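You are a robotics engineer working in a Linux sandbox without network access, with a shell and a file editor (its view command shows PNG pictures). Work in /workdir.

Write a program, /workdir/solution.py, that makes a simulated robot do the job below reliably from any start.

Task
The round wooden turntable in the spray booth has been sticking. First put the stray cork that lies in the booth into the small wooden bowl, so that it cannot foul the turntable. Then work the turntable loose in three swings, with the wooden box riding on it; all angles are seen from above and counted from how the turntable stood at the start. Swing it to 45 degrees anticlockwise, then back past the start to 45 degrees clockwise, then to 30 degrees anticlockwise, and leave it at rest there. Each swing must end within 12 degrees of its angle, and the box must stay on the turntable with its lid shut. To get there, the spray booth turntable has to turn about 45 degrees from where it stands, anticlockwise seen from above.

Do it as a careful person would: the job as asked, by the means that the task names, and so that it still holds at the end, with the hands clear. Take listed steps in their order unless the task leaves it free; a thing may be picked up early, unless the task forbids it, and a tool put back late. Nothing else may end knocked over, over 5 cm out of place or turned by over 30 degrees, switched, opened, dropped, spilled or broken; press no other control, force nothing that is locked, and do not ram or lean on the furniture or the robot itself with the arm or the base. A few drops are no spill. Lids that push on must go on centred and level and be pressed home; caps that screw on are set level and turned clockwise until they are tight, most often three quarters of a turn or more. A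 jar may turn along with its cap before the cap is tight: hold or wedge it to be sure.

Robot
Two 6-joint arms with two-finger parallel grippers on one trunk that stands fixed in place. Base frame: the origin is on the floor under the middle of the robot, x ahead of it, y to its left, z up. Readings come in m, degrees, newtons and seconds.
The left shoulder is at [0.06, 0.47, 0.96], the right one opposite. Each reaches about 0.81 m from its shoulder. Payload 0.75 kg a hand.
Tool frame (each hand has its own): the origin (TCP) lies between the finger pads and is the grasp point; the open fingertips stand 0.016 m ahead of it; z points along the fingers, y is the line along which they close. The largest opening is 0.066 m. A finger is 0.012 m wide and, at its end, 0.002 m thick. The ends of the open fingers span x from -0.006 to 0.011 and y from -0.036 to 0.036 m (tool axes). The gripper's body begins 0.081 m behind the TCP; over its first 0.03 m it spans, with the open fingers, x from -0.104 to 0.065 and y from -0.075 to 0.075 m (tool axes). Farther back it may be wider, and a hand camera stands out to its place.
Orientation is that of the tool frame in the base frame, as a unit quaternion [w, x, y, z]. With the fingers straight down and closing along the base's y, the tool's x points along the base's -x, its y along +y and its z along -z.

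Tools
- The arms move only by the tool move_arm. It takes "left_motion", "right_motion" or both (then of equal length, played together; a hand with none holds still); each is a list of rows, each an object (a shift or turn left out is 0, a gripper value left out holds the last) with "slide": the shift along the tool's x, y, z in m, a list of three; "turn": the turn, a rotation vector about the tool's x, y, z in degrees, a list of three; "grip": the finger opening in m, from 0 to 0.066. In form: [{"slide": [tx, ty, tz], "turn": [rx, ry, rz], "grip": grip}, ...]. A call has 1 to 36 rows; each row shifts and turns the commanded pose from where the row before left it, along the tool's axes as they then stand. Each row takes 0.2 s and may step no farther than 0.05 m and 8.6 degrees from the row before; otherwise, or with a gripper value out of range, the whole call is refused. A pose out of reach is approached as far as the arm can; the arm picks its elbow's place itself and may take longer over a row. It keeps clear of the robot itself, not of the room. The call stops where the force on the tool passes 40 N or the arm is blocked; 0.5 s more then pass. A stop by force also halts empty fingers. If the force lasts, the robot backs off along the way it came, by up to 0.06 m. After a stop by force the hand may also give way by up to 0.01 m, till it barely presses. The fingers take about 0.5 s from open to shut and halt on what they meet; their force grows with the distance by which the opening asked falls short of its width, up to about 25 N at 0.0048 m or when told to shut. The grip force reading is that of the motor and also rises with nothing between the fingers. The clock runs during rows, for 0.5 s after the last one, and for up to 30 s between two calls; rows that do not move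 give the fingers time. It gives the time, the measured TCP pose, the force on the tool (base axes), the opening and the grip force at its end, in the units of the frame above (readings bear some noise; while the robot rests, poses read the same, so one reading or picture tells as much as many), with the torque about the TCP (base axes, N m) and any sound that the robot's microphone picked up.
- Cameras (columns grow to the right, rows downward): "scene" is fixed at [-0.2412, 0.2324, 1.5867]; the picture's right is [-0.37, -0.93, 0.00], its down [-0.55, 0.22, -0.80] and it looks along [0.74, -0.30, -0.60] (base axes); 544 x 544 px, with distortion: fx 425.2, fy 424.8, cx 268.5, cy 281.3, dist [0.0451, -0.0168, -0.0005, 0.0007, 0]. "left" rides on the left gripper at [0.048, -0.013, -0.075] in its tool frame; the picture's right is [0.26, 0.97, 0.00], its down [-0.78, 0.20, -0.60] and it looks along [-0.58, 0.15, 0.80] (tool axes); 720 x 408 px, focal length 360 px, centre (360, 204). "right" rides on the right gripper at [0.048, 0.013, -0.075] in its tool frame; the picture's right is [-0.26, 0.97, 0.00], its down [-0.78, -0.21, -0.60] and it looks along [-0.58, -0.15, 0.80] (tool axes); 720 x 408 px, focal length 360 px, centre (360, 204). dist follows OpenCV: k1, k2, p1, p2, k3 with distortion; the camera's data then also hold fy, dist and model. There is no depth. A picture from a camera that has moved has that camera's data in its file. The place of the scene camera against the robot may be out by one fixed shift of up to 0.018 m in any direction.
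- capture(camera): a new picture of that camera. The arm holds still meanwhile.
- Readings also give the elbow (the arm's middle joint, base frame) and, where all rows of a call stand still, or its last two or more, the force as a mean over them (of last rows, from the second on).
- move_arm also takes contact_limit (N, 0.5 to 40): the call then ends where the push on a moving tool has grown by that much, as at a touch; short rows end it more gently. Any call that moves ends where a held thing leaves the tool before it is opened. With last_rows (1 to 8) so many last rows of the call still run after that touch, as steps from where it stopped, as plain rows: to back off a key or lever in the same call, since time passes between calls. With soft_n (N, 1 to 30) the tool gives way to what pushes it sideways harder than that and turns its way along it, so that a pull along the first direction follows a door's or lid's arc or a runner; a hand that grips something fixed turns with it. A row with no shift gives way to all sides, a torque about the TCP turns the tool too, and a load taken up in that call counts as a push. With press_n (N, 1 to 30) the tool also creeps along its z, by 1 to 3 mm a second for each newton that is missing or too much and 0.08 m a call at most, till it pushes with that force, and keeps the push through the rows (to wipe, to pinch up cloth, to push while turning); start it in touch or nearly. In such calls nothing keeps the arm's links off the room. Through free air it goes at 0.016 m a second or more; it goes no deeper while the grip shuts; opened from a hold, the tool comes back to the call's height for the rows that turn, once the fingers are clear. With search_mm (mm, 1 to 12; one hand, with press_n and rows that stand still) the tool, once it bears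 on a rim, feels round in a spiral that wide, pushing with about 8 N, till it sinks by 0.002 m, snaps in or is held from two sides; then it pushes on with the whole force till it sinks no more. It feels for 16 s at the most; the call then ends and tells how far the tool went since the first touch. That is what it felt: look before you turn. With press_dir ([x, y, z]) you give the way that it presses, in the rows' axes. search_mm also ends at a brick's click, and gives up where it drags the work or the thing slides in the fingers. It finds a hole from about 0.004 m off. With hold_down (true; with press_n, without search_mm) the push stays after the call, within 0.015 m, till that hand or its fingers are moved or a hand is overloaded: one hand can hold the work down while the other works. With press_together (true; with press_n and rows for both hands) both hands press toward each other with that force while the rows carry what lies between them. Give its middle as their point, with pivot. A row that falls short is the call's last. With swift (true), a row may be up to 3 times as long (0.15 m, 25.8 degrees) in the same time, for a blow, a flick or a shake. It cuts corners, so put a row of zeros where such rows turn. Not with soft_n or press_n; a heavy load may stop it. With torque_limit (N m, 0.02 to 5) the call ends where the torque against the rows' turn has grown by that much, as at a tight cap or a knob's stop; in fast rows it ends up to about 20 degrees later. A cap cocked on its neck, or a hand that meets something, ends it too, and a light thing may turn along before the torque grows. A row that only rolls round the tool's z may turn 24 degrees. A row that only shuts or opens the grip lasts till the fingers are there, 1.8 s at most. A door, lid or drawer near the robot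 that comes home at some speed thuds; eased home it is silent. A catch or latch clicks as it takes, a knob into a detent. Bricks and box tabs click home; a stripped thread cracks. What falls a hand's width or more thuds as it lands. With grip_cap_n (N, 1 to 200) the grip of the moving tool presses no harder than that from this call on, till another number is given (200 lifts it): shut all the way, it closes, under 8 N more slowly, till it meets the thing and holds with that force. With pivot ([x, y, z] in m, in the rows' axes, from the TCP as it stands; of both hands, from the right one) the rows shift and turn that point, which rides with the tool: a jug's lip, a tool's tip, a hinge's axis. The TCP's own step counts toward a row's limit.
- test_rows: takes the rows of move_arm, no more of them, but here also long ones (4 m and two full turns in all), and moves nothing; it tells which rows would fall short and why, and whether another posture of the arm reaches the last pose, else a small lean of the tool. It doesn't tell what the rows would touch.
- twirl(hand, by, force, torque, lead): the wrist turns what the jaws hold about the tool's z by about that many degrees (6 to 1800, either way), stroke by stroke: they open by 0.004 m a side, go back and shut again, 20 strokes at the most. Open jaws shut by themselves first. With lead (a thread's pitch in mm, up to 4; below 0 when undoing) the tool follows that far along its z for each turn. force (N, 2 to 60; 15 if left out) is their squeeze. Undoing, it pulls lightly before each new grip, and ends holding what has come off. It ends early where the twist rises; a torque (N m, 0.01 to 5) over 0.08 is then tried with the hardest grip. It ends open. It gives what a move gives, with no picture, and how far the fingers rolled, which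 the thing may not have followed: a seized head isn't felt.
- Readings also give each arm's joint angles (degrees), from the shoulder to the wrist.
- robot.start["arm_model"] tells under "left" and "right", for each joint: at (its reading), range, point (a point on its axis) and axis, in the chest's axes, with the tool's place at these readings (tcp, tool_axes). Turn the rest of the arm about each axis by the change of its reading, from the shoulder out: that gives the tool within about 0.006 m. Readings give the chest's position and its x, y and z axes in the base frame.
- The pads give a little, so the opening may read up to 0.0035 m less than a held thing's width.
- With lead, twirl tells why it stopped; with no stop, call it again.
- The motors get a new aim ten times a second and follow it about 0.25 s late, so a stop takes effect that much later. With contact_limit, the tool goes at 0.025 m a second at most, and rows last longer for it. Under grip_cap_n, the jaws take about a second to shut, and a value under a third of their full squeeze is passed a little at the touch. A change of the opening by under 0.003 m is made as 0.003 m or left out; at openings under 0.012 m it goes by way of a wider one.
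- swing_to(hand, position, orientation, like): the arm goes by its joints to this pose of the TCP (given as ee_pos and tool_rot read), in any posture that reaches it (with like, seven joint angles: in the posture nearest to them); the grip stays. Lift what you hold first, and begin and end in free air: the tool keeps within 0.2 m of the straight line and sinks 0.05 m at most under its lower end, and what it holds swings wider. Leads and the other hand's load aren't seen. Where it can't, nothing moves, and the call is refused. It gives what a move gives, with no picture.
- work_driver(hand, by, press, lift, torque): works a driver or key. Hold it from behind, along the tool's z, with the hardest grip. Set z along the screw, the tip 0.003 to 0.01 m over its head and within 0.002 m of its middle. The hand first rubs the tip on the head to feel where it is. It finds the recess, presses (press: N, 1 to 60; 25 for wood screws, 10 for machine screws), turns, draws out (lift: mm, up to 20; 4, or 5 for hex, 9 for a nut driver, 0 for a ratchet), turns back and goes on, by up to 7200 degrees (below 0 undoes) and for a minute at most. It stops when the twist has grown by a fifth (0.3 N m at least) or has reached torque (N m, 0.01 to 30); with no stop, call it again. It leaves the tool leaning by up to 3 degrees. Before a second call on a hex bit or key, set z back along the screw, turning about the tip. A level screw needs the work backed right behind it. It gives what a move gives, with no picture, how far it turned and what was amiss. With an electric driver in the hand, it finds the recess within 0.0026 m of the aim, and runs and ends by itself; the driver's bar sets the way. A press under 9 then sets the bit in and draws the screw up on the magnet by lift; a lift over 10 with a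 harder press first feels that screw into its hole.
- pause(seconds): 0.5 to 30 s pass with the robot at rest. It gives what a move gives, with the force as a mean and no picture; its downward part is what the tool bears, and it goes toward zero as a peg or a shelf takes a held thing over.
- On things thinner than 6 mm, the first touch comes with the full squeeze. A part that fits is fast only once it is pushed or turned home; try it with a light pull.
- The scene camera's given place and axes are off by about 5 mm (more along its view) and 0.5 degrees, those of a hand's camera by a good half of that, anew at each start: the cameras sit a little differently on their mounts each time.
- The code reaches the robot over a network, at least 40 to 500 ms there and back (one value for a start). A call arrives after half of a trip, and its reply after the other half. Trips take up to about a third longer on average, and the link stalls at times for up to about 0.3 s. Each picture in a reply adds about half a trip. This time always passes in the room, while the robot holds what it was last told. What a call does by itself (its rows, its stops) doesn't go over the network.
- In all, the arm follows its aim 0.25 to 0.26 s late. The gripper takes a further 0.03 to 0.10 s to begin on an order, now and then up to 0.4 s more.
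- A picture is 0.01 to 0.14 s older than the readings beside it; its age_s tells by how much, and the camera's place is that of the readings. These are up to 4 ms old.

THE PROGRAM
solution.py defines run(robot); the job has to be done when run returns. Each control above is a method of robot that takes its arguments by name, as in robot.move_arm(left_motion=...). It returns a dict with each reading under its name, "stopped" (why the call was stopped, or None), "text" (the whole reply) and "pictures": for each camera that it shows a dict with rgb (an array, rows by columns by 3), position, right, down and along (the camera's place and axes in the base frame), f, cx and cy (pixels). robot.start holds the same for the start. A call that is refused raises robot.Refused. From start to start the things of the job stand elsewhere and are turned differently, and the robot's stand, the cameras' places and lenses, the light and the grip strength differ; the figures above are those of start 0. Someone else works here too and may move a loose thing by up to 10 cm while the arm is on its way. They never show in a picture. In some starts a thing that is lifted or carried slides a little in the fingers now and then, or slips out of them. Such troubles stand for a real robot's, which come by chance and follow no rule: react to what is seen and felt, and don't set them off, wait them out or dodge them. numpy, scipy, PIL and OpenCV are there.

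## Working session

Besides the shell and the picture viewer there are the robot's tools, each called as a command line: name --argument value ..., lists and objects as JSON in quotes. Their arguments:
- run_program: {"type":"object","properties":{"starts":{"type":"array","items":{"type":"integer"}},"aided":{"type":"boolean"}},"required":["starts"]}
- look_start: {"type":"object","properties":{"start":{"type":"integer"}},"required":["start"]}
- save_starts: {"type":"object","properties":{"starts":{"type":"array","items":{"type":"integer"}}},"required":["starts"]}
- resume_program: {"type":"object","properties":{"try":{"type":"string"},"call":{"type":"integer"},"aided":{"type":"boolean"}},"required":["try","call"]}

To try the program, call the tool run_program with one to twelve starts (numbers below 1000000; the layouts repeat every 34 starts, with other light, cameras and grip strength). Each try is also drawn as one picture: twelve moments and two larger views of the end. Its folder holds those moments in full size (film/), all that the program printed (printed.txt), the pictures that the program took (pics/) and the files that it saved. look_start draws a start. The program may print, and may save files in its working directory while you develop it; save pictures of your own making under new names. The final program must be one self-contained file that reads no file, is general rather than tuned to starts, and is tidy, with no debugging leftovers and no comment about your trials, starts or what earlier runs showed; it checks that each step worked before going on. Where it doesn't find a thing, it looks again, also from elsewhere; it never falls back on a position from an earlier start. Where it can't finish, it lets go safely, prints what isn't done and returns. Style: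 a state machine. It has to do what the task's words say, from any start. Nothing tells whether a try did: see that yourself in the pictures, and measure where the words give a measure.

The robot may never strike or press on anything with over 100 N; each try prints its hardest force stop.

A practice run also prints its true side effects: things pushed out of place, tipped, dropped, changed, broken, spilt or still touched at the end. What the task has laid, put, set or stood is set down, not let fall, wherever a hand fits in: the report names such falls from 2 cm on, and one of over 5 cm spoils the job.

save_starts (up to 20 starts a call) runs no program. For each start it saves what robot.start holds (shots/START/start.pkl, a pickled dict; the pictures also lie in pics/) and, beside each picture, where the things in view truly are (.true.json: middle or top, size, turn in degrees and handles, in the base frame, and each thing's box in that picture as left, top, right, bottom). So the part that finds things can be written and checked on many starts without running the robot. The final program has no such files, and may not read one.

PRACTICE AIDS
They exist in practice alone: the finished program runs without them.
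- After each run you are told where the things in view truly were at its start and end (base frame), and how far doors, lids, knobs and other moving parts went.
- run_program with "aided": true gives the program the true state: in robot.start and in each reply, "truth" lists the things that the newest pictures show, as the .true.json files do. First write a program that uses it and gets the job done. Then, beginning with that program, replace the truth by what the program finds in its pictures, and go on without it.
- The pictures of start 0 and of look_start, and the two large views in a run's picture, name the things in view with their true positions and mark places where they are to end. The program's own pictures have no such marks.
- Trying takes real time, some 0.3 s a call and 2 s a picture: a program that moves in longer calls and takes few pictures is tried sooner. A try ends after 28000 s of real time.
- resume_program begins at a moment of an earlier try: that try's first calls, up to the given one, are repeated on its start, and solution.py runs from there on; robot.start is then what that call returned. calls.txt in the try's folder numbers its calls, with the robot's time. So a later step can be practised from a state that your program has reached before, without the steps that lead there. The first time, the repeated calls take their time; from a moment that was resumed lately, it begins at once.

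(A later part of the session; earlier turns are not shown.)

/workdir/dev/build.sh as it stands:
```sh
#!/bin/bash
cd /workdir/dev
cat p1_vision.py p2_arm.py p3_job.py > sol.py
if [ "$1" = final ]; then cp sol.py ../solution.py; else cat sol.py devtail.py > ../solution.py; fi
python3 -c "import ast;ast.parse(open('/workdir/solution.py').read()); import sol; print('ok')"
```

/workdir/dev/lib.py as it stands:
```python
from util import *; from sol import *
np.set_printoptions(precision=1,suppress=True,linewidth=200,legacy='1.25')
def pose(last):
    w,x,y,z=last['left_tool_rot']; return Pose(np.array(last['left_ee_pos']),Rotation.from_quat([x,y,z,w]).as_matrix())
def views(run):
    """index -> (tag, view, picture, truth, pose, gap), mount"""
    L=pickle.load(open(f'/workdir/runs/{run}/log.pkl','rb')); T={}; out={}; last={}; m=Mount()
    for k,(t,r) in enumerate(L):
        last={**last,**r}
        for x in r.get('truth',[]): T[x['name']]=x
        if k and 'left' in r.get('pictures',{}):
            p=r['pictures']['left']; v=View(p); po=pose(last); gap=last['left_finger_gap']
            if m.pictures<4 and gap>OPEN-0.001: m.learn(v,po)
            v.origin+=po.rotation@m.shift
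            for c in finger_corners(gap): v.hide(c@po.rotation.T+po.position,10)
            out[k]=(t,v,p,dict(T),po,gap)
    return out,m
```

```bash
cd /workdir/dev && sed -n 330,630p p3_job.py
```

```text
        """Close in on the cork, looking again at it and at the bowl at each stage."""
        self.released = False
        self.grasp = self.plan_grasp()
        if self.arm.posture(self.grasp_pose(self.grasp))[0] < 0.003:
            return self.give_up("the cork lies out of reach")
        self.travel(self.grasp_pose(self.grasp, STAND_OFFS[0]), 0.006)
        if self.grasp.opening < OPEN:
            self.arm.grip(self.grasp.opening)
        for stand_off in STAND_OFFS:
            self.arm.settle(self.grasp_pose(self.grasp, stand_off), 0.006)
            if not self.bowl_stays():
                return self.find_bowl
            if not self.cork_stays():
                return self.refind_cork
        return self.take_cork

    def take_cork(self):
        """Bring the fingers round the cork till it shows between them, and grip it gently first."""
        self.failed_grasps.append(self.grasp)
        for slack in (0.004, 0.005, 0.007):
            if not (self.arm.settle(self.grasp_pose(self.grasp), 0.004, step=0.012) and self.cork_stays()):
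                return self.refind_cork
            pose = self.arm.pose
            miss = pose.rotation.T @ (self.grasp_pose(self.grasp).position - pose.position)
            if (np.abs(miss) < slack + np.array([0, 0.004, 0.002])).all():
                break
        else:
            return self.refind_cork
        self.arm.grip(0, TOUCH_GRIP)
        if not 0.023 < self.arm.gap < 0.037:
            self.arm.grip(self.grasp.opening)
            return self.refind_cork
        self.arm.grip(0, HOLD_GRIP)
        self.failed_grasps.pop()
        self.hold = Hold(cork_shape(self.cork_heading).points @ pose.rotation,
                         pose.rotation.T @ (self.cork - pose.position) * (1, 0, 1), pose)
        return self.carry_cork

    def refind_cork(self):
        """The cork is not where it was: look about there first."""
        return self.reach_for_cork if self.see_cork(self.cork) else self.find_cork

    def cork_bottom(self, rotation):
        """How far the held cork reaches down from the TCP."""
        return -((self.hold.points + self.hold.middle) @ rotation.T)[:, 2].min()

    def carrying_pose(self, point, lean):
        pose = self.arm.pose_at(at_height(point, CARRY_HEIGHT + 0.025), lean)
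        return Pose(at_height(point, CARRY_HEIGHT + self.cork_bottom(pose.rotation)), pose.rotation)

    def carry_to(self, point, lean):
        """Carry the cork to a point, round the turntable. Tells whether it is still held."""
        here = self.arm.pose
        lifted = at_height(here.position, CARRY_HEIGHT + self.cork_bottom(here.rotation))
        self.arm.settle(self.arm.shifted(lifted), 0.007)
        if self.holding():
            poses = [self.carrying_pose(p, lean) for p in self.booth.way_round(lifted, point)]
            self.arm.move(*poses, step=0.025)
            self.arm.settle(poses[-1], 0.01)
        return self.holding()

    def see_bowl_holding(self):
        """Note how the cork now sits in the fingers, and look for the bowl past it.
        Gives the bowl's place (or None) and whether that place is sure."""
        view, pose = self.picture(), self.arm.pose
        shape = CORK._replace(points=self.hold.points @ pose.rotation.T)
        place = pose.position + pose.rotation @ self.hold.middle
        fitted, sharpness = polish(view, shape, place, 0.007, deep=0.2)
        if sharpness > 0.65:
            place = fitted
            self.hold = self.hold._replace(middle=pose.rotation.T @ (place - pose.position))
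        self.hide_fingers(view)
        view.hide(shape.points + place, 8)
        seen = (self.find_on_floor(view, self.bowl_shape, self.booth.bowl, 0.03, 0.2)
                or self.find_on_floor(view, BOWL, self.booth.bowl, 0.12, 0.25))
        if seen is None:
            return None, False
        bowl = at_height(seen.place, np.clip(seen.place[2], BOWL.height - 0.005, BOWL.height + 0.009))
        return bowl, shows_both_flanks(view, seen) or apart(bowl, self.booth.bowl) < 0.012

    def carry_cork(self):
        """Bring the cork up to the bowl and see where the bowl is now."""
        for back, lean in BOWL_LOOKS:
            if not self.carry_to(self.booth.bowl - back * level(self.arm.heading(self.booth.bowl)), lean):
                return self.lost_cork
            bowl, sure = self.see_bowl_holding()
            if bowl is not None:
                moved, self.booth.bowl = apart(bowl, self.booth.bowl), bowl
                if sure:
                    return self.set_down_cork if moved < 0.025 else self.carry_cork
        self.put_back_cork()
        return self.find_bowl

    def plan_release(self):
        """The pose that holds the cork lowest over the bowl's bottom with the fingers clear of it."""
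        bowl, gap = self.booth.bowl, self.arm.gap + RELEASE_OPENING
        fingers, options = finger_points(gap), []
        for lean, ahead in grid(np.arange(15, 71, 2.5), span(0.012, 0.004)):
            rotation = self.arm.leaning(bowl, lean)
            spot = bowl + ahead * level(self.arm.heading(bowl)) - rotation @ self.hold.middle
            lowest = bowl[2] - BOWL_HEIGHT + BOWL_BASE + self.cork_bottom(rotation)
            for drop in np.arange(0.002, 0.03, 0.002):
                pose = Pose(at_height(spot, lowest + drop), rotation)
                if bowl_distance(fingers @ rotation.T + pose.position, bowl).min() > 0.004:
                    break
            room = min(self.booth.clearance(pose, self.arm.gap), floor_clearance(pose, gap))
            spare = self.arm.posture(pose)[0]
            cost = (1000 * drop + 2000 * max(drop - 0.012, 0) + 300 * abs(ahead)
                    + 0.3 * abs(lean - lean_of(self.hold.taken)) + 5000 * max(0.004 - room, 0)
                    + 3000 * max(LEAST_SPARE - spare, 0) + 900 * max(EASY_SPARE - spare, 0))
            options.append((cost, pose))
        return min(options, key=lambda option: option[0])[1]

    def set_down_cork(self):
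        """Lower the cork into the bowl and let go."""
        release = self.plan_release()
        if self.arm.posture(release)[0] < 0.003:
            return self.give_up("the bowl stands out of reach")
        self.arm.settle(self.carrying_pose(release.position, lean_of(release)), 0.007)
        if not self.holding():
            return self.lost_cork
        # Too little of the rim shows from here to place the bowl; in doubt, draw back to look again.
        bowl, _ = self.see_bowl_holding()
        if (bowl is None or apart(bowl, self.booth.bowl) > 0.03) and self.visits["set_down_cork"] == 1:
            return self.carry_cork
        release = self.plan_release()
        self.arm.settle(Pose(release.position + 0.014 * UP, release.rotation), 0.005, step=0.012)
        arrived = self.arm.settle(release, 0.005, step=0.008)
        if not self.holding():
            return self.lost_cork
        if not arrived:
            return self.carry_cork
        self.cork, self.released = self.booth.bowl, True
        self.let_go()
        return self.check_cork

    def let_go(self):
        """Open a little and lift the fingers off the cork: straight up, then up and back."""
        self.arm.grip(self.arm.gap + RELEASE_OPENING)
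        self.hold = None
        here = self.arm.pose.position
        way = [here + 0.015 * UP, here + 0.045 * UP - 0.02 * level(self.arm.heading(here))]
        self.arm.move(*map(self.arm.shifted, way), step=0.012)

    def put_back_cork(self):
        """Set the cork down where it was taken from."""
        taken = self.hold.taken
        if self.carry_to(taken.position, lean_of(taken)):
            self.arm.settle(taken, 0.005, step=0.012)
        self.let_go()

    def lost_cork(self):
        print("The cork has left the fingers; looking for it.")
        self.hold, self.cork = None, self.arm.pose.position
        self.rise()
        self.open_hand()
        return self.check_cork

    def check_cork(self):
        """See whether the cork lies in the bowl, from a second place if need be."""
        for back, height in ((0.12, 1.01), (0.08, 1.0)):
            filled = self.see_bowl(self.booth.bowl, back, height)
            if filled is None:
                return self.find_bowl
            if filled:
                return self.cork_is_in
        return self.find_cork

    def cork_is_in(self):
        self.cork_done = True
        self.visits.clear()
        return self.note_box

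    # ---- states: the turntable

    def rim_point(self, degrees, radius, height):
        """A point over the turntable, this far round it from the side that faces the shoulder."""
        way = self.arm.heading(self.booth.disc) + 180 + degrees
        return at_height(self.booth.disc + radius * level(way), height)

    def pressing_pose(self, degrees, height):
        return self.arm.pose_at(self.rim_point(degrees, PRESS_RADIUS, height), PRESS_LEAN)

    def rim_angle(self):
        """How far round the turntable the hand is."""
        return wrap(bearing(self.arm.pose.position - self.booth.disc) - self.arm.heading(self.booth.disc) - 180, 360)

    def box_after(self, degrees):
        """The box's place once the disc has turned this far."""
        return self.booth.disc + turn("z", degrees) @ (self.booth.box.place - self.booth.disc)

    def plan_stroke(self, wanted):
        """Where round the disc to begin a stroke: about its near side, and clear of the box."""
        def cost(middle):
            room = min(box_distance(hand_points(self.pressing_pose(middle + (part - 0.5) * wanted, TOUCH_HEIGHT), 0),
                                    self.box_after(part * wanted)).min() for part in (0, 0.5, 1))
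            return abs(middle) + 5000 * max(0.005 - room, 0)

        return min(span(45, 15), key=cost) - wanted / 2

    def drag_to(self, degrees):
        """Take the disc along with the pressing fingertips, till they are this far round."""
        start, height = self.rim_angle(), self.arm.pose.position[2]
        angles = np.linspace(start, degrees, int(abs(degrees - start) / 5) + 2)[1:]
        try:
            self.arm.press_along(PRESS_FORCE, [self.pressing_pose(angle, height) for angle in angles])
        finally:
            self.arc += self.rim_angle() - start

    def swing(self):
        """Press the shut fingertips on the disc and take it round towards the next angle."""
        short = self.swings_left[0] - self.angle
        wanted = float(np.clip(short + np.sign(short) * SWING_LEAD, -100, 100))
        self.arm.grip(0)
        self.travel(self.pressing_pose(self.plan_stroke(wanted), TOUCH_HEIGHT + 0.025))
        for rows in (15, 5, 5, 5):
            height = self.arm.pose.position[2]
            self.arm.press_along(PRESS_FORCE, still_rows=rows)
            if self.arm.pose.position[2] > height - 0.0015:
                break
        if abs(self.arm.pose.position[2] - TOUCH_HEIGHT) > 0.015:
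            print("The fingertips did not land on the disc; looking at it again.")
            return self.centre_disc
        end = self.rim_angle() + wanted
        if abs(wanted) > 25:
            self.drag_to(end - np.sign(wanted) * 12)
        self.drag_to(end)
        return self.measure_swing

    def update_angle(self):
        """Reckon the disc's angle from the box's yaw and the fingertips' arc. Tells if the box shows."""
        box = self.see_box()
        if box is None:
            return False
        slip = wrap(box.yaw - (self.booth.box or box).yaw - self.arc, 180)
        if self.booth.box is not None and apart(box.place, self.box_after(self.arc + slip)) > 0.03:
            slip = 0.0  # the box was moved, so its yaw tells nothing
        elif abs(slip) < 7:
            slip *= 0.75  # the two agree within their errors
        self.angle += self.arc + slip
        self.arc, self.booth.box = 0.0, box
        return True

    def measure_swing(self):
        """Go on with this swing if it is short, else with the next."""
        if not self.update_angle():
            return self.give_up("the box no longer shows on the turntable")
        goal = self.swings_left[0]
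        short = (goal - self.angle) * np.sign(goal)
        if short > 5:
            return self.swing
        print(f"The swing to {goal:.0f} degrees ended at {self.angle:.0f}.")
        if short < -SWING_LIMIT:
            self.faults.append(f"the swing to {goal:.0f} degrees went too far")
            if len(self.swings_left) == 1:
                return self.swing
        self.swings_left.pop(0)
        self.visits.clear()
        return self.swing if self.swings_left else self.finish

    # ---- states: trouble and the end

    def after_stop(self, state):
        """The state to go on with when a move has ended early."""
        if state == self.swing:
            return self.measure_swing if self.arc else self.swing
        if self.hold is not None:
            return self.carry_cork if self.holding() else self.lost_cork
        if state in (self.reach_for_cork, self.take_cork):
            return self.refind_cork
        return self.check_cork if state == self.set_down_cork else state

    def give_up(self, why):
        self.faults.append(why)
        self.visits.clear()
        return self.finish

    def finish(self):
        """Let go of the cork if it is held, lift the hand clear and report."""
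        for step in (self.put_back_cork, self.rise) if self.holding() else (self.rise,):
            try:
                step()
            except (Stopped, self.robot.Refused) as why:
                self.faults.append(f"the hand could not be brought clear ({why})")
        if not self.cork_done:
            self.faults.append("the cork is not in the bowl")
        self.faults += [f"the swing to {goal:.0f} degrees was not made" for goal in self.swings_left]
        if self.faults:
            print("Not done: " + "; ".join(self.faults) + ".")
        else:
            print("Done: the cork is in the bowl and the turntable has made its three swings.")


def run(robot):
    Job(robot).run()
```

```bash
cd /workdir/dev && ./build.sh && ls /workdir/runs | tail -5
```

```text
ok
020_start65
020_start69
020_start70
020_start84
020_start92
```

run_program --starts '[24,126,160,103,106,111,121,122,133]' --aided true

```text
start 24: the program ran to its end; ended at 150 s after 83 calls; force stops 0; side effects: none; picture: runs/021_start24/film.png
truly, at the start (base frame, m): bottle cork middle [0.479, 0.049, 0.887], turned 178.0 degrees; nut bowl middle [0.633, -0.012, 0.891], turned -169.0 degrees; spray booth turntable middle [0.74, 0.25, 0.906], turned to 0.0 degrees (shut 0.0, open 360.0); spray booth fan switch middle [0.431, -0.18, 1.156], turned to -0.0 degrees (shut 0.0, open 50.0)
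truly, at the end (base frame, m): bottle cork middle [0.64, -0.016, 0.894], turned -176.0 degrees; nut bowl middle [0.632, -0.011, 0.891], turned -170.0 degrees; spray booth turntable middle [0.74, 0.25, 0.906], turned to 29.9 degrees (shut 0.0, open 360.0); spray booth fan switch middle [0.431, -0.18, 1.156], turned to -0.0 degrees (shut 0.0, open 50.0); keepsake box lid middle [0.738, 0.249, 0.996], turned to -0.0 degrees (shut 0.0, open 100.0); keepsake box middle [0.74, 0.25, 0.954], turned -60.0 degrees; settled paint tin middle [0.52, -0.45, 0.927], turned -90.0 degrees
truly, parts that move: spray booth turntable turns from 0 (shut) to 360 (open) degrees: 0 at the start, -49.2 to 45.7 on the way, 29.9 at the end; spray booth fan switch turns from 0 (shut) to 50 (open) degrees: -0 at the start, -0 to -0 on the way, -0 at the end; keepsake box lid turns from 0 (shut) to 100 (open) degrees: -0 at the start, -0 to -0 on the way, -0 at the end; lacquer spray can button slides from 0 (shut) to 3 (open) mm: -0 at the start, -0 to -0 on the way, -0 at the end
The swing to 45 degrees ended at 45.
The swing to -45 degrees ended at -46.
The swing to 30 degrees ended at 31.
Done: the cork is in the bowl and the turntable has made its three swings.

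start 126: the program ran to its end; ended at 154 s after 89 calls; force stops 0; side effects: none; picture: runs/021_start126/film.png
truly, at the start (base frame, m): bottle cork middle [0.479, 0.049, 0.887], turned 178.0 degrees; nut bowl middle [0.633, -0.012, 0.891], turned -169.0 degrees; spray booth turntable middle [0.74, 0.25, 0.906], turned to 0.0 degrees (shut 0.0, open 360.0); spray booth fan switch middle [0.431, -0.18, 1.156], turned to -0.0 degrees (shut 0.0, open 50.0)
truly, at the end (base frame, m): bottle cork middle [0.643, -0.017, 0.894], turned -175.0 degrees; nut bowl middle [0.632, -0.011, 0.891], turned -171.0 degrees; spray booth turntable middle [0.74, 0.25, 0.906], turned to 34.8 degrees (shut 0.0, open 360.0); spray booth fan switch middle [0.431, -0.18, 1.156], turned to -0.0 degrees (shut 0.0, open 50.0); keepsake box lid middle [0.738, 0.249, 0.996], turned to -0.0 degrees (shut 0.0, open 100.0); keepsake box middle [0.74, 0.25, 0.954], turned -55.0 degrees; settled paint tin middle [0.52, -0.45, 0.927], turned -90.0 degrees
truly, parts that move: spray booth turntable turns from 0 (shut) to 360 (open) degrees: 0 at the start, -46.7 to 52.7 on the way, 34.8 at the end; spray booth fan switch turns from 0 (shut) to 50 (open) degrees: -0 at the start, -0 to -0 on the way, -0 at the end; keepsake box lid turns from 0 (shut) to 100 (open) degrees: -0 at the start, -0 to -0 on the way, -0 at the end; lacquer spray can button slides from 0 (shut) to 3 (open) mm: -0 at the start, -0 to -0 on the way, -0 at the end
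The swing to 45 degrees ended at 49.
The swing to -45 degrees ended at -47.
The swing to 30 degrees ended at 34.
Done: the cork is in the bowl and the turntable has made its three swings.

start 160: the program ran to its end; ended at 145 s after 77 calls; force stops 0; side effects: none; picture: runs/021_start160/film.png
truly, at the start (base frame, m): bottle cork middle [0.479, 0.049, 0.887], turned 178.0 degrees; nut bowl middle [0.633, -0.012, 0.891], turned -169.0 degrees; spray booth turntable middle [0.74, 0.25, 0.906], turned to 0.0 degrees (shut 0.0, open 360.0); spray booth fan switch middle [0.431, -0.18, 1.156], turned to -0.0 degrees (shut 0.0, open 50.0); settled paint tin middle [0.52, -0.45, 0.927], turned -90.0 degrees; keepsake box lid middle [0.738, 0.25, 0.996], turned to -0.0 degrees (shut 0.0, open 100.0); keepsake box middle [0.74, 0.25, 0.954], turned -90.0 degrees; tin shaker door middle [0.729, -0.454, 1.101], turned to 0.0 degrees (shut 0.0, open 110.0)
truly, at the end (base frame, m): bottle cork middle [0.643, -0.016, 0.894], turned -176.0 degrees; nut bowl middle [0.633, -0.012, 0.891], turned -169.0 degrees; spray booth turntable middle [0.74, 0.25, 0.906], turned to 31.4 degrees (shut 0.0, open 360.0); spray booth fan switch middle [0.431, -0.18, 1.156], turned to -0.0 degrees (shut 0.0, open 50.0); settled paint tin middle [0.52, -0.45, 0.927], turned -90.0 degrees; keepsake box lid middle [0.738, 0.249, 0.996], turned to -0.0 degrees (shut 0.0, open 100.0); keepsake box middle [0.74, 0.25, 0.954], turned -59.0 degrees; tin shaker door middle [0.729, -0.454, 1.101], turned to 0.0 degrees (shut 0.0, open 110.0)
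truly, parts that move: spray booth turntable turns from 0 (shut) to 360 (open) degrees: 0 at the start, -49.9 to 47.7 on the way, 31.4 at the end; spray booth fan switch turns from 0 (shut) to 50 (open) degrees: -0 at the start, -0 to -0 on the way, -0 at the end; keepsake box lid turns from 0 (shut) to 100 (open) degrees: -0 at the start, -0 to -0 on the way, -0 at the end; tin shaker door turns from 0 (shut) to 110 (open) degrees: 0 at the start, 0 to 0 on the way, 0 at the end; lacquer spray can button slides from 0 (shut) to 3 (open) mm: -0 at the start, -0 to -0 on the way, -0 at the end; tin shaker start button slides from 0 (shut) to 4 (open) mm: -0 at the start, -0 to -0 on the way, -0 at the end
The swing to 45 degrees ended at 47.
The swing to -45 degrees ended at -47.
The swing to 30 degrees ended at 34.
Done: the cork is in the bowl and the turntable has made its three swings.

start 103: the program ran to its end; ended at 172 s after 102 calls; force stops 0; side effects: none; picture: runs/021_start103/film.png
truly, at the start (base frame, m): bottle cork middle [0.492, 0.167, 0.887], turned 138.0 degrees; nut bowl middle [0.607, -0.007, 0.891], turned 122.0 degrees; spray booth turntable middle [0.69, 0.25, 0.906], turned to 0.0 degrees (shut 0.0, open 360.0); settled paint tin middle [0.47, -0.45, 0.927], turned -90.0 degrees; spray booth fan switch middle [0.381, -0.18, 1.156], turned to -0.0 degrees (shut 0.0, open 50.0); tin shaker door middle [0.679, -0.454, 1.101], turned to 0.0 degrees (shut 0.0, open 110.0); keepsake box lid middle [0.688, 0.25, 0.996], turned to -0.0 degrees (shut 0.0, open 100.0)
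truly, at the end (base frame, m): bottle cork middle [0.619, -0.016, 0.894], turned 136.0 degrees; nut bowl middle [0.607, -0.007, 0.891], turned 122.0 degrees; spray booth turntable middle [0.69, 0.25, 0.906], turned to 28.3 degrees (shut 0.0, open 360.0); settled paint tin middle [0.47, -0.45, 0.927], turned -90.0 degrees; spray booth fan switch middle [0.381, -0.18, 1.156], turned to -0.0 degrees (shut 0.0, open 50.0); keepsake box lid middle [0.688, 0.249, 0.996], turned to -0.0 degrees (shut 0.0, open 100.0); tin shaker door middle [0.679, -0.454, 1.101], turned to 0.0 degrees (shut 0.0, open 110.0); keepsake box middle [0.69, 0.25, 0.954], turned -62.0 degrees
truly, parts that move: spray booth turntable turns from 0 (shut) to 360 (open) degrees: 0 at the start, -47.7 to 48.4 on the way, 28.3 at the end; spray booth fan switch turns from 0 (shut) to 50 (open) degrees: -0 at the start, -0 to -0 on the way, -0 at the end; tin shaker door turns from 0 (shut) to 110 (open) degrees: 0 at the start, 0 to 0 on the way, 0 at the end; keepsake box lid turns from 0 (shut) to 100 (open) degrees: -0 at the start, -0 to -0 on the way, -0 at the end; lacquer spray can button slides from 0 (shut) to 3 (open) mm: -0 at the start, -0 to -0 on the way, -0 at the end; tin shaker start button slides from 0 (shut) to 4 (open) mm: -0 at the start, -0 to -0 on the way, -0 at the end
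'carry_cork' was stopped: stopped in row 1 (left hand): the held thing left the tool; the commanded pose is now the measured one
The cork has left the fingers; looking for it.
The swing to 45 degrees ended at 50.
The swing to -45 degrees ended at -44.
The swing to 30 degrees ended at 31.
Done: the cork is in the bowl and the turntable has made its three swings.

start 106: the program ran to its end; ended at 148 s after 83 calls; force stops 0; side effects: none; picture: runs/021_start106/film.png
truly, at the start (base frame, m): bottle cork middle [0.39, 0.247, 0.887], turned 69.0 degrees; nut bowl middle [0.586, 0.028, 0.891], turned 48.0 degrees; spray booth turntable middle [0.64, 0.25, 0.906], turned to 0.0 degrees (shut 0.0, open 360.0); settled paint tin middle [0.42, -0.45, 0.927], turned -90.0 degrees; spray booth fan switch middle [0.331, -0.18, 1.156], turned to -0.0 degrees (shut 0.0, open 50.0); tin shaker door middle [0.629, -0.454, 1.101], turned to 0.0 degrees (shut 0.0, open 110.0); keepsake box lid middle [0.638, 0.25, 0.996], turned to -0.0 degrees (shut 0.0, open 100.0); tin shaker stop button middle [0.634, -0.472, 0.912], slid to -0.0 (shut 0.0, open 0.004); tin shaker start button middle [0.634, -0.428, 0.912], slid to -0.0 (shut 0.0, open 0.004); keepsake box middle [0.64, 0.25, 0.954], turned -90.0 degrees
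truly, at the end (base frame, m): bottle cork middle [0.584, 0.027, 0.894], turned 65.0 degrees; nut bowl middle [0.586, 0.028, 0.891], turned 48.0 degrees; spray booth turntable middle [0.64, 0.25, 0.906], turned to 27.4 degrees (shut 0.0, open 360.0); settled paint tin middle [0.42, -0.45, 0.927], turned -90.0 degrees; spray booth fan switch middle [0.331, -0.18, 1.156], turned to -0.0 degrees (shut 0.0, open 50.0); tin shaker door middle [0.629, -0.454, 1.101], turned to 0.0 degrees (shut 0.0, open 110.0); keepsake box lid middle [0.638, 0.249, 0.996], turned to -0.0 degrees (shut 0.0, open 100.0); keepsake box middle [0.64, 0.25, 0.954], turned -63.0 degrees; tin shaker stop button middle [0.634, -0.472, 0.912], slid to -0.0 (shut 0.0, open 0.004); tin shaker start button middle [0.634, -0.428, 0.912], slid to -0.0 (shut 0.0, open 0.004)
truly, parts that move: spray booth turntable turns from 0 (shut) to 360 (open) degrees: 0 at the start, -49 to 47.3 on the way, 27.4 at the end; spray booth fan switch turns from 0 (shut) to 50 (open) degrees: -0 at the start, -0 to -0 on the way, -0 at the end; tin shaker door turns from 0 (shut) to 110 (open) degrees: 0 at the start, 0 to 0 on the way, 0 at the end; keepsake box lid turns from 0 (shut) to 100 (open) degrees: -0 at the start, -0 to -0 on the way, -0 at the end; tin shaker stop button slides from 0 (shut) to 4 (open) mm: -0 at the start, -0 to -0 on the way, -0 at the end; tin shaker start button slides from 0 (shut) to 4 (open) mm: -0 at the start, -0 to -0 on the way, -0 at the end; lacquer spray can button slides from 0 (shut) to 3 (open) mm: -0 at the start, -0 to -0 on the way, -0 at the end
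The swing to 45 degrees ended at 46.
The swing to -45 degrees ended at -47.
The swing to 30 degrees ended at 30.
Done: the cork is in the bowl and the turntable has made its three swings.

start 111: the program ran to its end; ended at 149 s after 75 calls; force stops 0; side effects: none; picture: runs/021_start111/film.png
truly, at the start (base frame, m): bottle cork middle [0.501, 0.12, 0.887], turned 172.0 degrees; nut bowl middle [0.598, -0.016, 0.891], turned 81.0 degrees; spray booth turntable middle [0.64, 0.25, 0.906], turned to 0.0 degrees (shut 0.0, open 360.0); spray booth fan switch middle [0.331, -0.18, 1.156], turned to -0.0 degrees (shut 0.0, open 50.0); keepsake box lid middle [0.638, 0.25, 0.996], turned to -0.0 degrees (shut 0.0, open 100.0); keepsake box middle [0.64, 0.25, 0.954], turned -90.0 degrees
truly, at the end (base frame, m): bottle cork middle [0.604, -0.02, 0.894], turned 91.0 degrees; nut bowl middle [0.598, -0.016, 0.891], turned 81.0 degrees; spray booth turntable middle [0.64, 0.25, 0.906], turned to 25.6 degrees (shut 0.0, open 360.0); spray booth fan switch middle [0.331, -0.18, 1.156], turned to -0.0 degrees (shut 0.0, open 50.0); keepsake box lid middle [0.638, 0.249, 0.996], turned to -0.0 degrees (shut 0.0, open 100.0); settled paint tin middle [0.42, -0.45, 0.927], turned -90.0 degrees; keepsake box middle [0.64, 0.25, 0.954], turned -64.0 degrees
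truly, parts that move: spray booth turntable turns from 0 (shut) to 360 (open) degrees: 0 at the start, -44.3 to 46.1 on the way, 25.6 at the end; spray booth fan switch turns from 0 (shut) to 50 (open) degrees: -0 at the start, -0 to -0 on the way, -0 at the end; keepsake box lid turns from 0 (shut) to 100 (open) degrees: -0 at the start, -0 to -0 on the way, -0 at the end; lacquer spray can button slides from 0 (shut) to 3 (open) mm: -0 at the start, -0 to -0 on the way, -0 at the end
The swing to 45 degrees ended at 44.
The swing to -45 degrees ended at -41.
The swing to 30 degrees ended at 27.
Done: the cork is in the bowl and the turntable has made its three swings.

start 121: the program ran to its end; ended at 153 s after 93 calls; force stops 0; side effects: none; picture: runs/021_start121/film.png
truly, at the start (base frame, m): bottle cork middle [0.638, 0.032, 0.887], turned -53.0 degrees; nut bowl middle [0.463, 0.087, 0.891], turned -9.0 degrees; spray booth turntable middle [0.59, 0.3, 0.906], turned to 0.0 degrees (shut 0.0, open 360.0); settled paint tin middle [0.37, -0.4, 0.927], turned -90.0 degrees; keepsake box lid middle [0.588, 0.3, 0.996], turned to -0.0 degrees (shut 0.0, open 100.0); keepsake box middle [0.59, 0.3, 0.954], turned -90.0 degrees; tin shaker door middle [0.579, -0.404, 1.101], turned to 0.0 degrees (shut 0.0, open 110.0); spray booth fan switch middle [0.281, -0.13, 1.156], turned to -0.0 degrees (shut 0.0, open 50.0); tin shaker stop button middle [0.584, -0.422, 0.912], slid to -0.0 (shut 0.0, open 0.004); tin shaker start button middle [0.584, -0.378, 0.912], slid to -0.0 (shut 0.0, open 0.004); resin inlay tile middle [0.38, -0.8, 0.888], turned -82.0 degrees; curing box door middle [0.579, -0.805, 1.066], turned to 0.0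 degrees (shut 0.0, open 110.0)
truly, at the end (base frame, m): bottle cork middle [0.455, 0.096, 0.894], turned -74.0 degrees; nut bowl middle [0.463, 0.087, 0.891], turned -9.0 degrees; spray booth turntable middle [0.59, 0.3, 0.906], turned to 30.9 degrees (shut 0.0, open 360.0); settled paint tin middle [0.37, -0.4, 0.927], turned -90.0 degrees; tin shaker door middle [0.579, -0.404, 1.101], turned to 0.0 degrees (shut 0.0, open 110.0); spray booth fan switch middle [0.281, -0.13, 1.156], turned to -0.0 degrees (shut 0.0, open 50.0); keepsake box lid middle [0.588, 0.299, 0.996], turned to -0.0 degrees (shut 0.0, open 100.0); tin shaker stop button middle [0.584, -0.422, 0.912], slid to -0.0 (shut 0.0, open 0.004); tin shaker start button middle [0.584, -0.378, 0.912], slid to -0.0 (shut 0.0, open 0.004); keepsake box middle [0.59, 0.3, 0.954], turned -59.0 degrees; resin inlay tile middle [0.38, -0.8, 0.888], turned -82.0 degrees; curing box door middle [0.579, -0.805, 1.066], turned to 0.0 degrees (shut 0.0, open 110.0)
truly, parts that move: spray booth turntable turns from 0 (shut) to 360 (open) degrees: 0 at the start, -50.9 to 44.8 on the way, 30.9 at the end; keepsake box lid turns from 0 (shut) to 100 (open) degrees: -0 at the start, -0 to -0 on the way, -0 at the end; tin shaker door turns from 0 (shut) to 110 (open) degrees: 0 at the start, 0 to 0 on the way, 0 at the end; spray booth fan switch turns from 0 (shut) to 50 (open) degrees: -0 at the start, -0 to -0 on the way, -0 at the end; tin shaker stop button slides from 0 (shut) to 4 (open) mm: -0 at the start, -0 to -0 on the way, -0 at the end; tin shaker start button slides from 0 (shut) to 4 (open) mm: -0 at the start, -0 to -0 on the way, -0 at the end; curing box door turns from 0 (shut) to 110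 (open) degrees: 0 at the start, 0 to 0 on the way, 0 at the end; lacquer spray can button slides from 0 (shut) to 3 (open) mm: -0 at the start, -0 to -0 on the way, -0 at the end
The swing to 45 degrees ended at 43.
The swing to -45 degrees ended at -47.
The swing to 30 degrees ended at 31.
Done: the cork is in the bowl and the turntable has made its three swings.

start 122: the program ran to its end; ended at 161 s after 92 calls; force stops 0; side effects: none; picture: runs/021_start122/film.png
truly, at the start (base frame, m): bottle cork middle [0.488, 0.056, 0.887], turned -22.0 degrees; nut bowl middle [0.584, 0.007, 0.891], turned 177.0 degrees; spray booth turntable middle [0.64, 0.25, 0.906], turned to 0.0 degrees (shut 0.0, open 360.0); spray booth fan switch middle [0.331, -0.18, 1.156], turned to -0.0 degrees (shut 0.0, open 50.0); keepsake box lid middle [0.638, 0.25, 0.996], turned to -0.0 degrees (shut 0.0, open 100.0); keepsake box middle [0.64, 0.25, 0.954], turned -90.0 degrees; settled paint tin middle [0.42, -0.45, 0.927], turned -90.0 degrees
truly, at the end (base frame, m): bottle cork middle [0.583, 0.003, 0.894], turned -36.0 degrees; nut bowl middle [0.584, 0.007, 0.891], turned 177.0 degrees; spray booth turntable middle [0.64, 0.25, 0.906], turned to 31.0 degrees (shut 0.0, open 360.0); spray booth fan switch middle [0.331, -0.18, 1.156], turned to -0.0 degrees (shut 0.0, open 50.0); keepsake box lid middle [0.638, 0.249, 0.996], turned to -0.0 degrees (shut 0.0, open 100.0); settled paint tin middle [0.42, -0.45, 0.927], turned -90.0 degrees; keepsake box middle [0.64, 0.25, 0.954], turned -59.0 degrees
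truly, parts that move: spray booth turntable turns from 0 (shut) to 360 (open) degrees: 0 at the start, -45.5 to 44 on the way, 31 at the end; spray booth fan switch turns from 0 (shut) to 50 (open) degrees: -0 at the start, -0 to -0 on the way, -0 at the end; keepsake box lid turns from 0 (shut) to 100 (open) degrees: -0 at the start, -0 to -0 on the way, -0 at the end; lacquer spray can button slides from 0 (shut) to 3 (open) mm: -0 at the start, -0 to -0 on the way, -0 at the end; tin shaker start button slides from 0 (shut) to 4 (open) mm: -0 at the start, -0 to -0 on the way, -0 at the end
The swing to 45 degrees ended at 43.
The swing to -45 degrees ended at -40.
The swing to 30 degrees ended at 31.
Done: the cork is in the bowl and the turntable has made its three swings.

start 133: the program ran to its end; ended at 163 s after 76 calls; force stops 0; side effects: none; picture: runs/021_start133/film.png
truly, at the start (base frame, m): bottle cork middle [0.519, 0.281, 0.887], turned 59.0 degrees; nut bowl middle [0.603, -0.079, 0.891], turned 167.0 degrees; spray booth turntable middle [0.74, 0.25, 0.906], turned to 0.0 degrees (shut 0.0, open 360.0); spray booth fan switch middle [0.431, -0.18, 1.156], turned to -0.0 degrees (shut 0.0, open 50.0)
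truly, at the end (base frame, m): bottle cork middle [0.609, -0.084, 0.894], turned 35.0 degrees; nut bowl middle [0.603, -0.079, 0.891], turned 167.0 degrees; spray booth turntable middle [0.74, 0.25, 0.906], turned to 31.1 degrees (shut 0.0, open 360.0); spray booth fan switch middle [0.431, -0.18, 1.156], turned to -0.0 degrees (shut 0.0, open 50.0); keepsake box lid middle [0.738, 0.249, 0.996], turned to -0.0 degrees (shut 0.0, open 100.0); keepsake box middle [0.74, 0.25, 0.954], turned -59.0 degrees; settled paint tin middle [0.52, -0.45, 0.927], turned -90.0 degrees
truly, parts that move: spray booth turntable turns from 0 (shut) to 360 (open) degrees: 0 at the start, -47.6 to 47.4 on the way, 31.1 at the end; spray booth fan switch turns from 0 (shut) to 50 (open) degrees: -0 at the start, -0 to -0 on the way, -0 at the end; keepsake box lid turns from 0 (shut) to 100 (open) degrees: -0 at the start, -0 to -0 on the way, -0 at the end; lacquer spray can button slides from 0 (shut) to 3 (open) mm: -0 at the start, -0 to -0 on the way, -0 at the end
The swing to 45 degrees ended at 45.
The swing to -45 degrees ended at -46.
The swing to 30 degrees ended at 31.
Done: the cork is in the bowl and the turntable has made its three swings.
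```

```bash
cd /workdir && grep -nE "see_box|swing|tt " runs/021_start126/trace.txt | tail -32 | cut -c1-230
```

```text
114:65 move swing/drag_to/press_along [0.6102, 0.2311, 0.9356] F [-15.0, 7.7, 9.7] 0.0  t 101.0
115:66 move measure_swing/update_angle/see_box/look_at/travel/rise [0.613, 0.2283, 1.0437] F [0.5, -1.2, -6.7] 0.0  t 102.8
117:67 move measure_swing/update_angle/see_box/look_at/travel [0.4587, 0.3426, 1.1926] F [-2.3, 0.6, -9.3] 0.0  t 106.2
119:68 move measure_swing/update_angle/see_box/look_at/open_hand/grip [0.4576, 0.3428, 1.1929] F [-1.0, -0.3, -8.9] 0.0658  t 107.4
120:69 cap measure_swing/update_angle/see_box/look_at/look/picture | cork [0.643, -0.017, 0.894] 0 bowl [0.632, -0.011, 0.891] tt 50.4
121:# see_box (BoxSighting(place=array([0.7411, 0.2347, 0.918 ]), yaw=40.25, match=0.7044949104971047), 'arc', 51.673104831274856, 'disc', array([0.7421, 0.2457, 0.918 ]))
122:The swing to 45 degrees ended at 49.
123:70 move swing/grip [0.4567, 0.3433, 1.195] F [-4.7, 0.3, -11.1] 0.0  t 108.8
124:71 move swing/travel [0.626, 0.1799, 0.9557] F [-22.6, 12.5, -3.3] 0.0  t 113.2
126:72 move swing/press_along [0.6317, 0.1736, 0.9358] F [14.9, -8.0, 12.9] 0.0  t 116.8
127:73 move swing/press_along [0.6318, 0.1733, 0.9358] F [17.7, -8.6, 15.0] 0.0  t 118.4
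128:74 move swing/drag_to/press_along [0.6573, 0.3485, 0.9363] F [-15.9, 3.3, 8.9] 0.0  t 122.4
129:75 move swing/drag_to/press_along [0.6836, 0.3655, 0.9362] F [-19.8, 3.3, 10.3] 0.0  t 123.6
130:76 move measure_swing/update_angle/see_box/look_at/travel/rise [0.6683, 0.368, 1.036] F [-0.6, 0.7, -8.4] 0.0  t 126.0
132:77 move measure_swing/update_angle/see_box/look_at/travel [0.4525, 0.3414, 1.195] F [-0.9, 1.2, -8.5] 0.0  t 129.7
134:78 move measure_swing/update_angle/see_box/look_at/open_hand/grip [0.4511, 0.3414, 1.1986] F [-3.9, 1.5, -10.4] 0.0658  t 130.9
135:79 cap measure_swing/update_angle/see_box/look_at/look/picture | cork [0.643, -0.017, 0.894] 0 bowl [0.632, -0.011, 0.891] tt -44.6
136:# see_box (BoxSighting(place=array([0.7491, 0.2437, 0.918 ]), yaw=-55.5, match=0.7881759700129572), 'arc', -97.26010484347663, 'disc', array([0.7421, 0.2457, 0.918 ]))
137:The swing to -45 degrees ended at -47.
138:80 move swing/grip [0.4509, 0.3414, 1.199] F [11.0, -2.5, 6.4] 0.0  t 132.4
139:81 move swing/travel [0.6749, 0.3603, 0.9535] F [-24.4, 4.0, -4.5] 0.0  t 136.6
141:82 move swing/press_along [0.683, 0.3622, 0.9364] F [12.5, -1.4, 11.4] 0.0  t 140.2
142:83 move swing/press_along [0.6829, 0.3622, 0.9364] F [11.0, -2.0, 12.8] 0.0  t 141.8
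143:84 move swing/drag_to/press_along [0.6095, 0.2386, 0.9356] F [-12.1, 6.3, 8.3] 0.0  t 145.2
144:85 move swing/drag_to/press_along [0.6153, 0.2056, 0.9355] F [-14.4, 7.4, 9.8] 0.0  t 146.4
145:86 move measure_swing/update_angle/see_box/look_at/travel/rise [0.6094, 0.2055, 1.0412] F [-0.3, -0.8, -8.5] 0.0  t 148.8
147:87 move measure_swing/update_angle/see_box/look_at/travel [0.4566, 0.3425, 1.1941] F [-0.3, -1.1, -8.8] 0.0  t 152.2
149:88 move measure_swing/update_angle/see_box/look_at/open_hand/grip [0.4545, 0.3444, 1.1989] F [8.2, -3.4, 4.8] 0.066  t 153.4
150:89 cap measure_swing/update_angle/see_box/look_at/look/picture | cork [0.643, -0.017, 0.894] 0 bowl [0.632, -0.011, 0.891] tt 34.8
151:# see_box (BoxSighting(place=array([0.7521, 0.2427, 0.918 ]), yaw=26.0, match=0.7833672918527321), 'arc', 80.61948474260578, 'disc', array([0.7421, 0.2457, 0.918 ]))
152:The swing to 30 degrees ended at 34.
153:Done: the cork is in the bowl and the turntable has made its three swings.
```

```bash
cd /workdir && grep -nE "^# (see_bowl|plan_release|plan_grasp|note_cork)|stopped|left the" runs/021_start103/trace.txt | cut -c1-220; for s in 24 126 160; do echo == $s; grep -E "^# (see_bowl|plan_release)" runs/021_start$s/trace.txt | cut -c1-170; done
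```

```text
21:# see_bowl (False, array([ 0.6022, -0.0117,  0.909 ]))
28:# note_cork (True, array([0.5017, 0.1585, 0.8869]), None, 'tool', array([-0.0361,  0.0053,  0.1119]))
32:# note_cork (True, array([0.5007, 0.1569, 0.8904]), None, 'tool', array([-0.0587,  0.0168,  0.1176]))
33:# plan_grasp (Grasp(lean=26.0, veer=15.0, roll=0.0, opening=0.066), 0.024, 0.006)
38:# note_cork (True, array([0.4957, 0.1517, 0.8946]), None, 'tool', array([-0.024 , -0.009 ,  0.0785]))
43:# note_cork (True, array([0.4957, 0.1533, 0.8919]), None, 'tool', array([-0.0006,  0.0009,  0.0526]))
47:# note_cork (True, array([0.4927, 0.154 , 0.89  ]), None, 'tool', array([0.0042, 0.0001, 0.0111]))
52:31 move carry_cork/carry_to/carry_to [0.4941, 0.1554, 0.9494] F [0.1, 1.2, -0.5] 0.0053 stopped in row 1 (left hand): the held thing left the tool; the commanded pose is now the measured one t 46.7
54:'carry_cork' was stopped: stopped in row 1 (left hand): the held thing left the tool; the commanded pose is now the measured one
55:The cork has left the fingers; looking for it.
62:# see_bowl (False, array([ 0.604 , -0.0132,  0.909 ]))
66:# see_bowl (False, array([ 0.6001, -0.0088,  0.909 ]))
73:# note_cork (True, array([0.5048, 0.1458, 0.886 ]), None, 'tool', array([-0.0398,  0.0068,  0.1112]))
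74:# plan_grasp (Grasp(lean=26.0, veer=15.0, roll=0.0, opening=0.066), 0.02, 0.006)
79:# note_cork (True, array([0.4993, 0.1402, 0.8937]), None, 'tool', array([-0.0177, -0.0042,  0.0751]))
84:# note_cork (True, array([0.4984, 0.1414, 0.8923]), None, 'tool', array([-0.0005, -0.001 ,  0.0538]))
88:# note_cork (True, array([0.4957, 0.1425, 0.8898]), None, 'tool', array([ 0.0051, -0.0013,  0.0111]))
96:# see_bowl_holding ((True, 0.013), array([ 0.6033, -0.0209,  0.9165]), array([0.0102, 0.0012, 0.0106]))
97:# plan_release (array([ 0.6034, -0.0225,  0.9238]), 55, 'drop', 0.002)
101:# see_bowl_holding ((True, 0.007), array([ 0.6104, -0.0219,  0.9158]), array([0.0106, 0.0011, 0.0099]))
102:# plan_release (array([ 0.6041, -0.023 ,  0.9237]), 55, 'drop', 0.002)
118:# see_bowl (None, array([ 0.6033, -0.0209,  0.9165]))
125:# see_bowl (True, array([ 0.5999, -0.0084,  0.909 ]))
== 24
# see_bowl (False, array([ 0.6282, -0.0213,  0.909 ]))
# see_bowl_holding ((True, 0.003), array([ 0.6311, -0.0206,  0.9101]), array([ 0.0046, -0.0007,  0.0053]))
# plan_release (array([ 0.6296, -0.0184,  0.922 ]), 63, 'drop', 0.016)
# see_bowl_holding ((True, 0.125), array([ 0.7558, -0.016 ,  0.904 ]), array([ 0.0047, -0.001 ,  0.0057]))
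# see_bowl_holding ((True, 0.002), array([ 0.6292, -0.0216,  0.9095]), array([ 0.0061, -0.0007,  0.0048]))
# plan_release (array([ 0.6291, -0.0206,  0.9184]), 58, 'drop', 0.012)
# see_bowl_holding ((True, 0.112), array([ 0.7407, -0.0076,  0.904 ]), array([ 0.0053, -0.0008,  0.0047]))
# plan_release (array([ 0.6258, -0.0176,  0.9196]), 58, 'drop', 0.014)
# see_bowl (True, array([ 0.6338, -0.0187,  0.909 ]))
== 126
# see_bowl (False, array([ 0.631 , -0.0184,  0.909 ]))
# see_bowl_holding ((True, 0.001), array([ 0.6311, -0.0196,  0.908 ]), array([ 0.0057, -0.    ,  0.0058]))
# plan_release (array([ 0.6236, -0.0132,  0.919 ]), 58, 'drop', 0.012)
# see_bowl_holding ((True, 0.008), array([ 0.6381, -0.0171,  0.9094]), array([0.0066, 0.0001, 0.0066]))
# plan_release (array([ 0.6289, -0.0179,  0.9203]), 63, 'drop', 0.012)
# see_bowl (True, array([ 0.6292, -0.0149,  0.909 ]))
== 160
# see_bowl (False, array([ 0.6319, -0.0197,  0.909 ]))
# see_bowl_holding ((True, 0.001), array([ 0.6309, -0.0198,  0.9069]), array([0.0061, 0.0005, 0.0037]))
# plan_release (array([ 0.6304, -0.0201,  0.9173]), 60, 'drop', 0.014)
# see_bowl_holding ((False, 0.016), array([ 0.6463, -0.0174,  0.9071]), array([0.0065, 0.0004, 0.0036]))
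# plan_release (array([ 0.631 , -0.0204,  0.9154]), 58, 'drop', 0.012)
# see_bowl (True, array([ 0.6321, -0.019 ,  0.909 ]))
```

View /workdir/runs/021_start126/film.png

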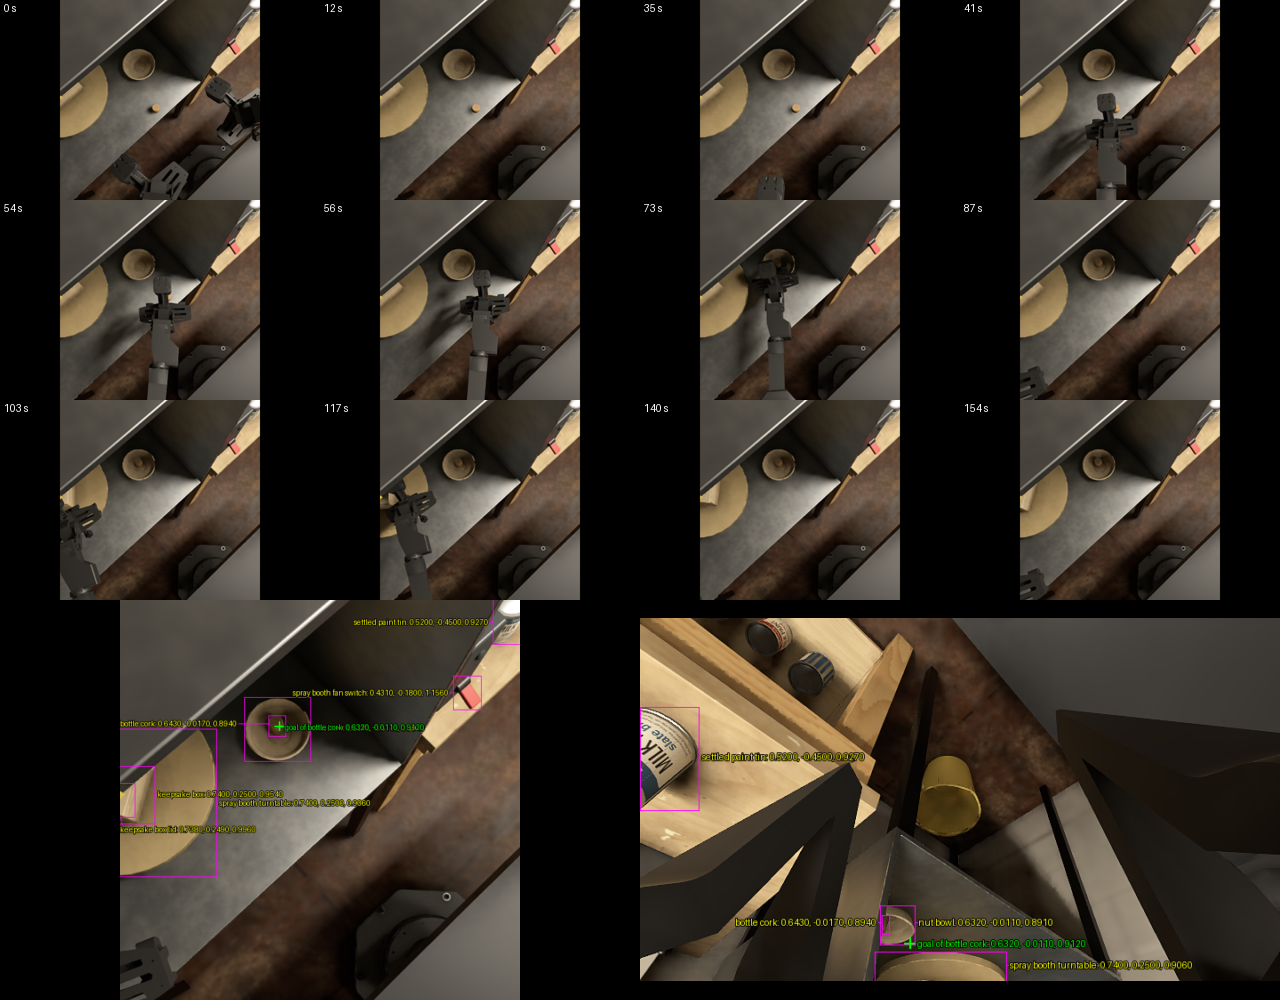

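```bash
cd /workdir && grep -nE "cap .*see_bowl_holding|^# see_bowl_holding" runs/021_start24/trace.txt | cut -c1-170; cat dev/hv.py
```

```text
54:32 cap carry_cork/see_bowl_holding/picture | cork [0.586, 0.026, 0.944] 16 bowl [0.633, -0.012, 0.891] tt 0.0
55:# see_bowl_holding ((True, 0.003), array([ 0.6311, -0.0206,  0.9101]), array([ 0.0046, -0.0007,  0.0053]))
59:34 cap set_down_cork/see_bowl_holding/picture | cork [0.638, -0.007, 0.943] 36 bowl [0.633, -0.012, 0.891] tt 0.0
60:# see_bowl_holding ((True, 0.125), array([ 0.7558, -0.016 ,  0.904 ]), array([ 0.0047, -0.001 ,  0.0057]))
63:36 cap carry_cork/see_bowl_holding/picture | cork [0.586, 0.023, 0.934] 16 bowl [0.633, -0.012, 0.891] tt 0.0
64:# see_bowl_holding ((True, 0.002), array([ 0.6292, -0.0216,  0.9095]), array([ 0.0061, -0.0007,  0.0048]))
70:39 cap set_down_cork/see_bowl_holding/picture | cork [0.637, -0.011, 0.944] 33 bowl [0.633, -0.012, 0.891] tt 0.0
71:# see_bowl_holding ((True, 0.112), array([ 0.7407, -0.0076,  0.904 ]), array([ 0.0053, -0.0008,  0.0047]))
import sys,re
from lib import *
from PIL import Image, ImageDraw
items=[a.split(':') for a in sys.argv[1:]]
W,H=540,306
im=Image.new('RGB',(W*3,H*len(items)))
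cache={}
for row,(run,k) in enumerate(items):
    k=int(k)
    if run not in cache: cache[run]=views(run)[0]
    tag,v,p,T,po,gap=cache[run][k]
    tr=open(f'/workdir/runs/{run}/trace.txt').read().splitlines()
    i=[n for n,l in enumerate(tr) if l.startswith(f'{k} cap')][0]
    a=re.findall(r'array\(\[(.*?)\]',tr[i+1]); est=np.array([float(x) for x in a[0].split(',')]) if a else None
    rgb=(255*(v.rgb/255)**0.7).astype(np.uint8).copy()
    wood=cv2.cvtColor(np.clip(v.wood/0.25*255,0,255).astype(np.uint8),cv2.COLOR_GRAY2RGB)
    g=np.linalg.norm([np.hypot(dx,dy) for dx,dy in v.colour_slopes],axis=0); g=cv2.cvtColor((255*np.tanh(g/0.08)).astype(np.uint8),cv2.COLOR_GRAY2RGB)
    if est is not None:
        for q in v.outline(BOWL,est[None],48)[0][0]:
            for a_ in (rgb,wood): cv2.circle(a_,tuple(np.clip(q,-999,9999).astype(int).tolist()),2,(255,0,0),-1)
    for c,a_ in enumerate((rgb,wood,g)):
        t=Image.fromarray(a_).resize((W,H)); ImageDraw.Draw(t).text((4,H-14),f'{run} {k}',fill=(255,255,0)); im.paste(t,(c*W,row*H))
im.save('/workdir/pics/a.png')
```

```bash
cd /workdir/dev && python3 hv.py 021_start24:32 021_start24:34 021_start24:39
```

```text
(no output)
```

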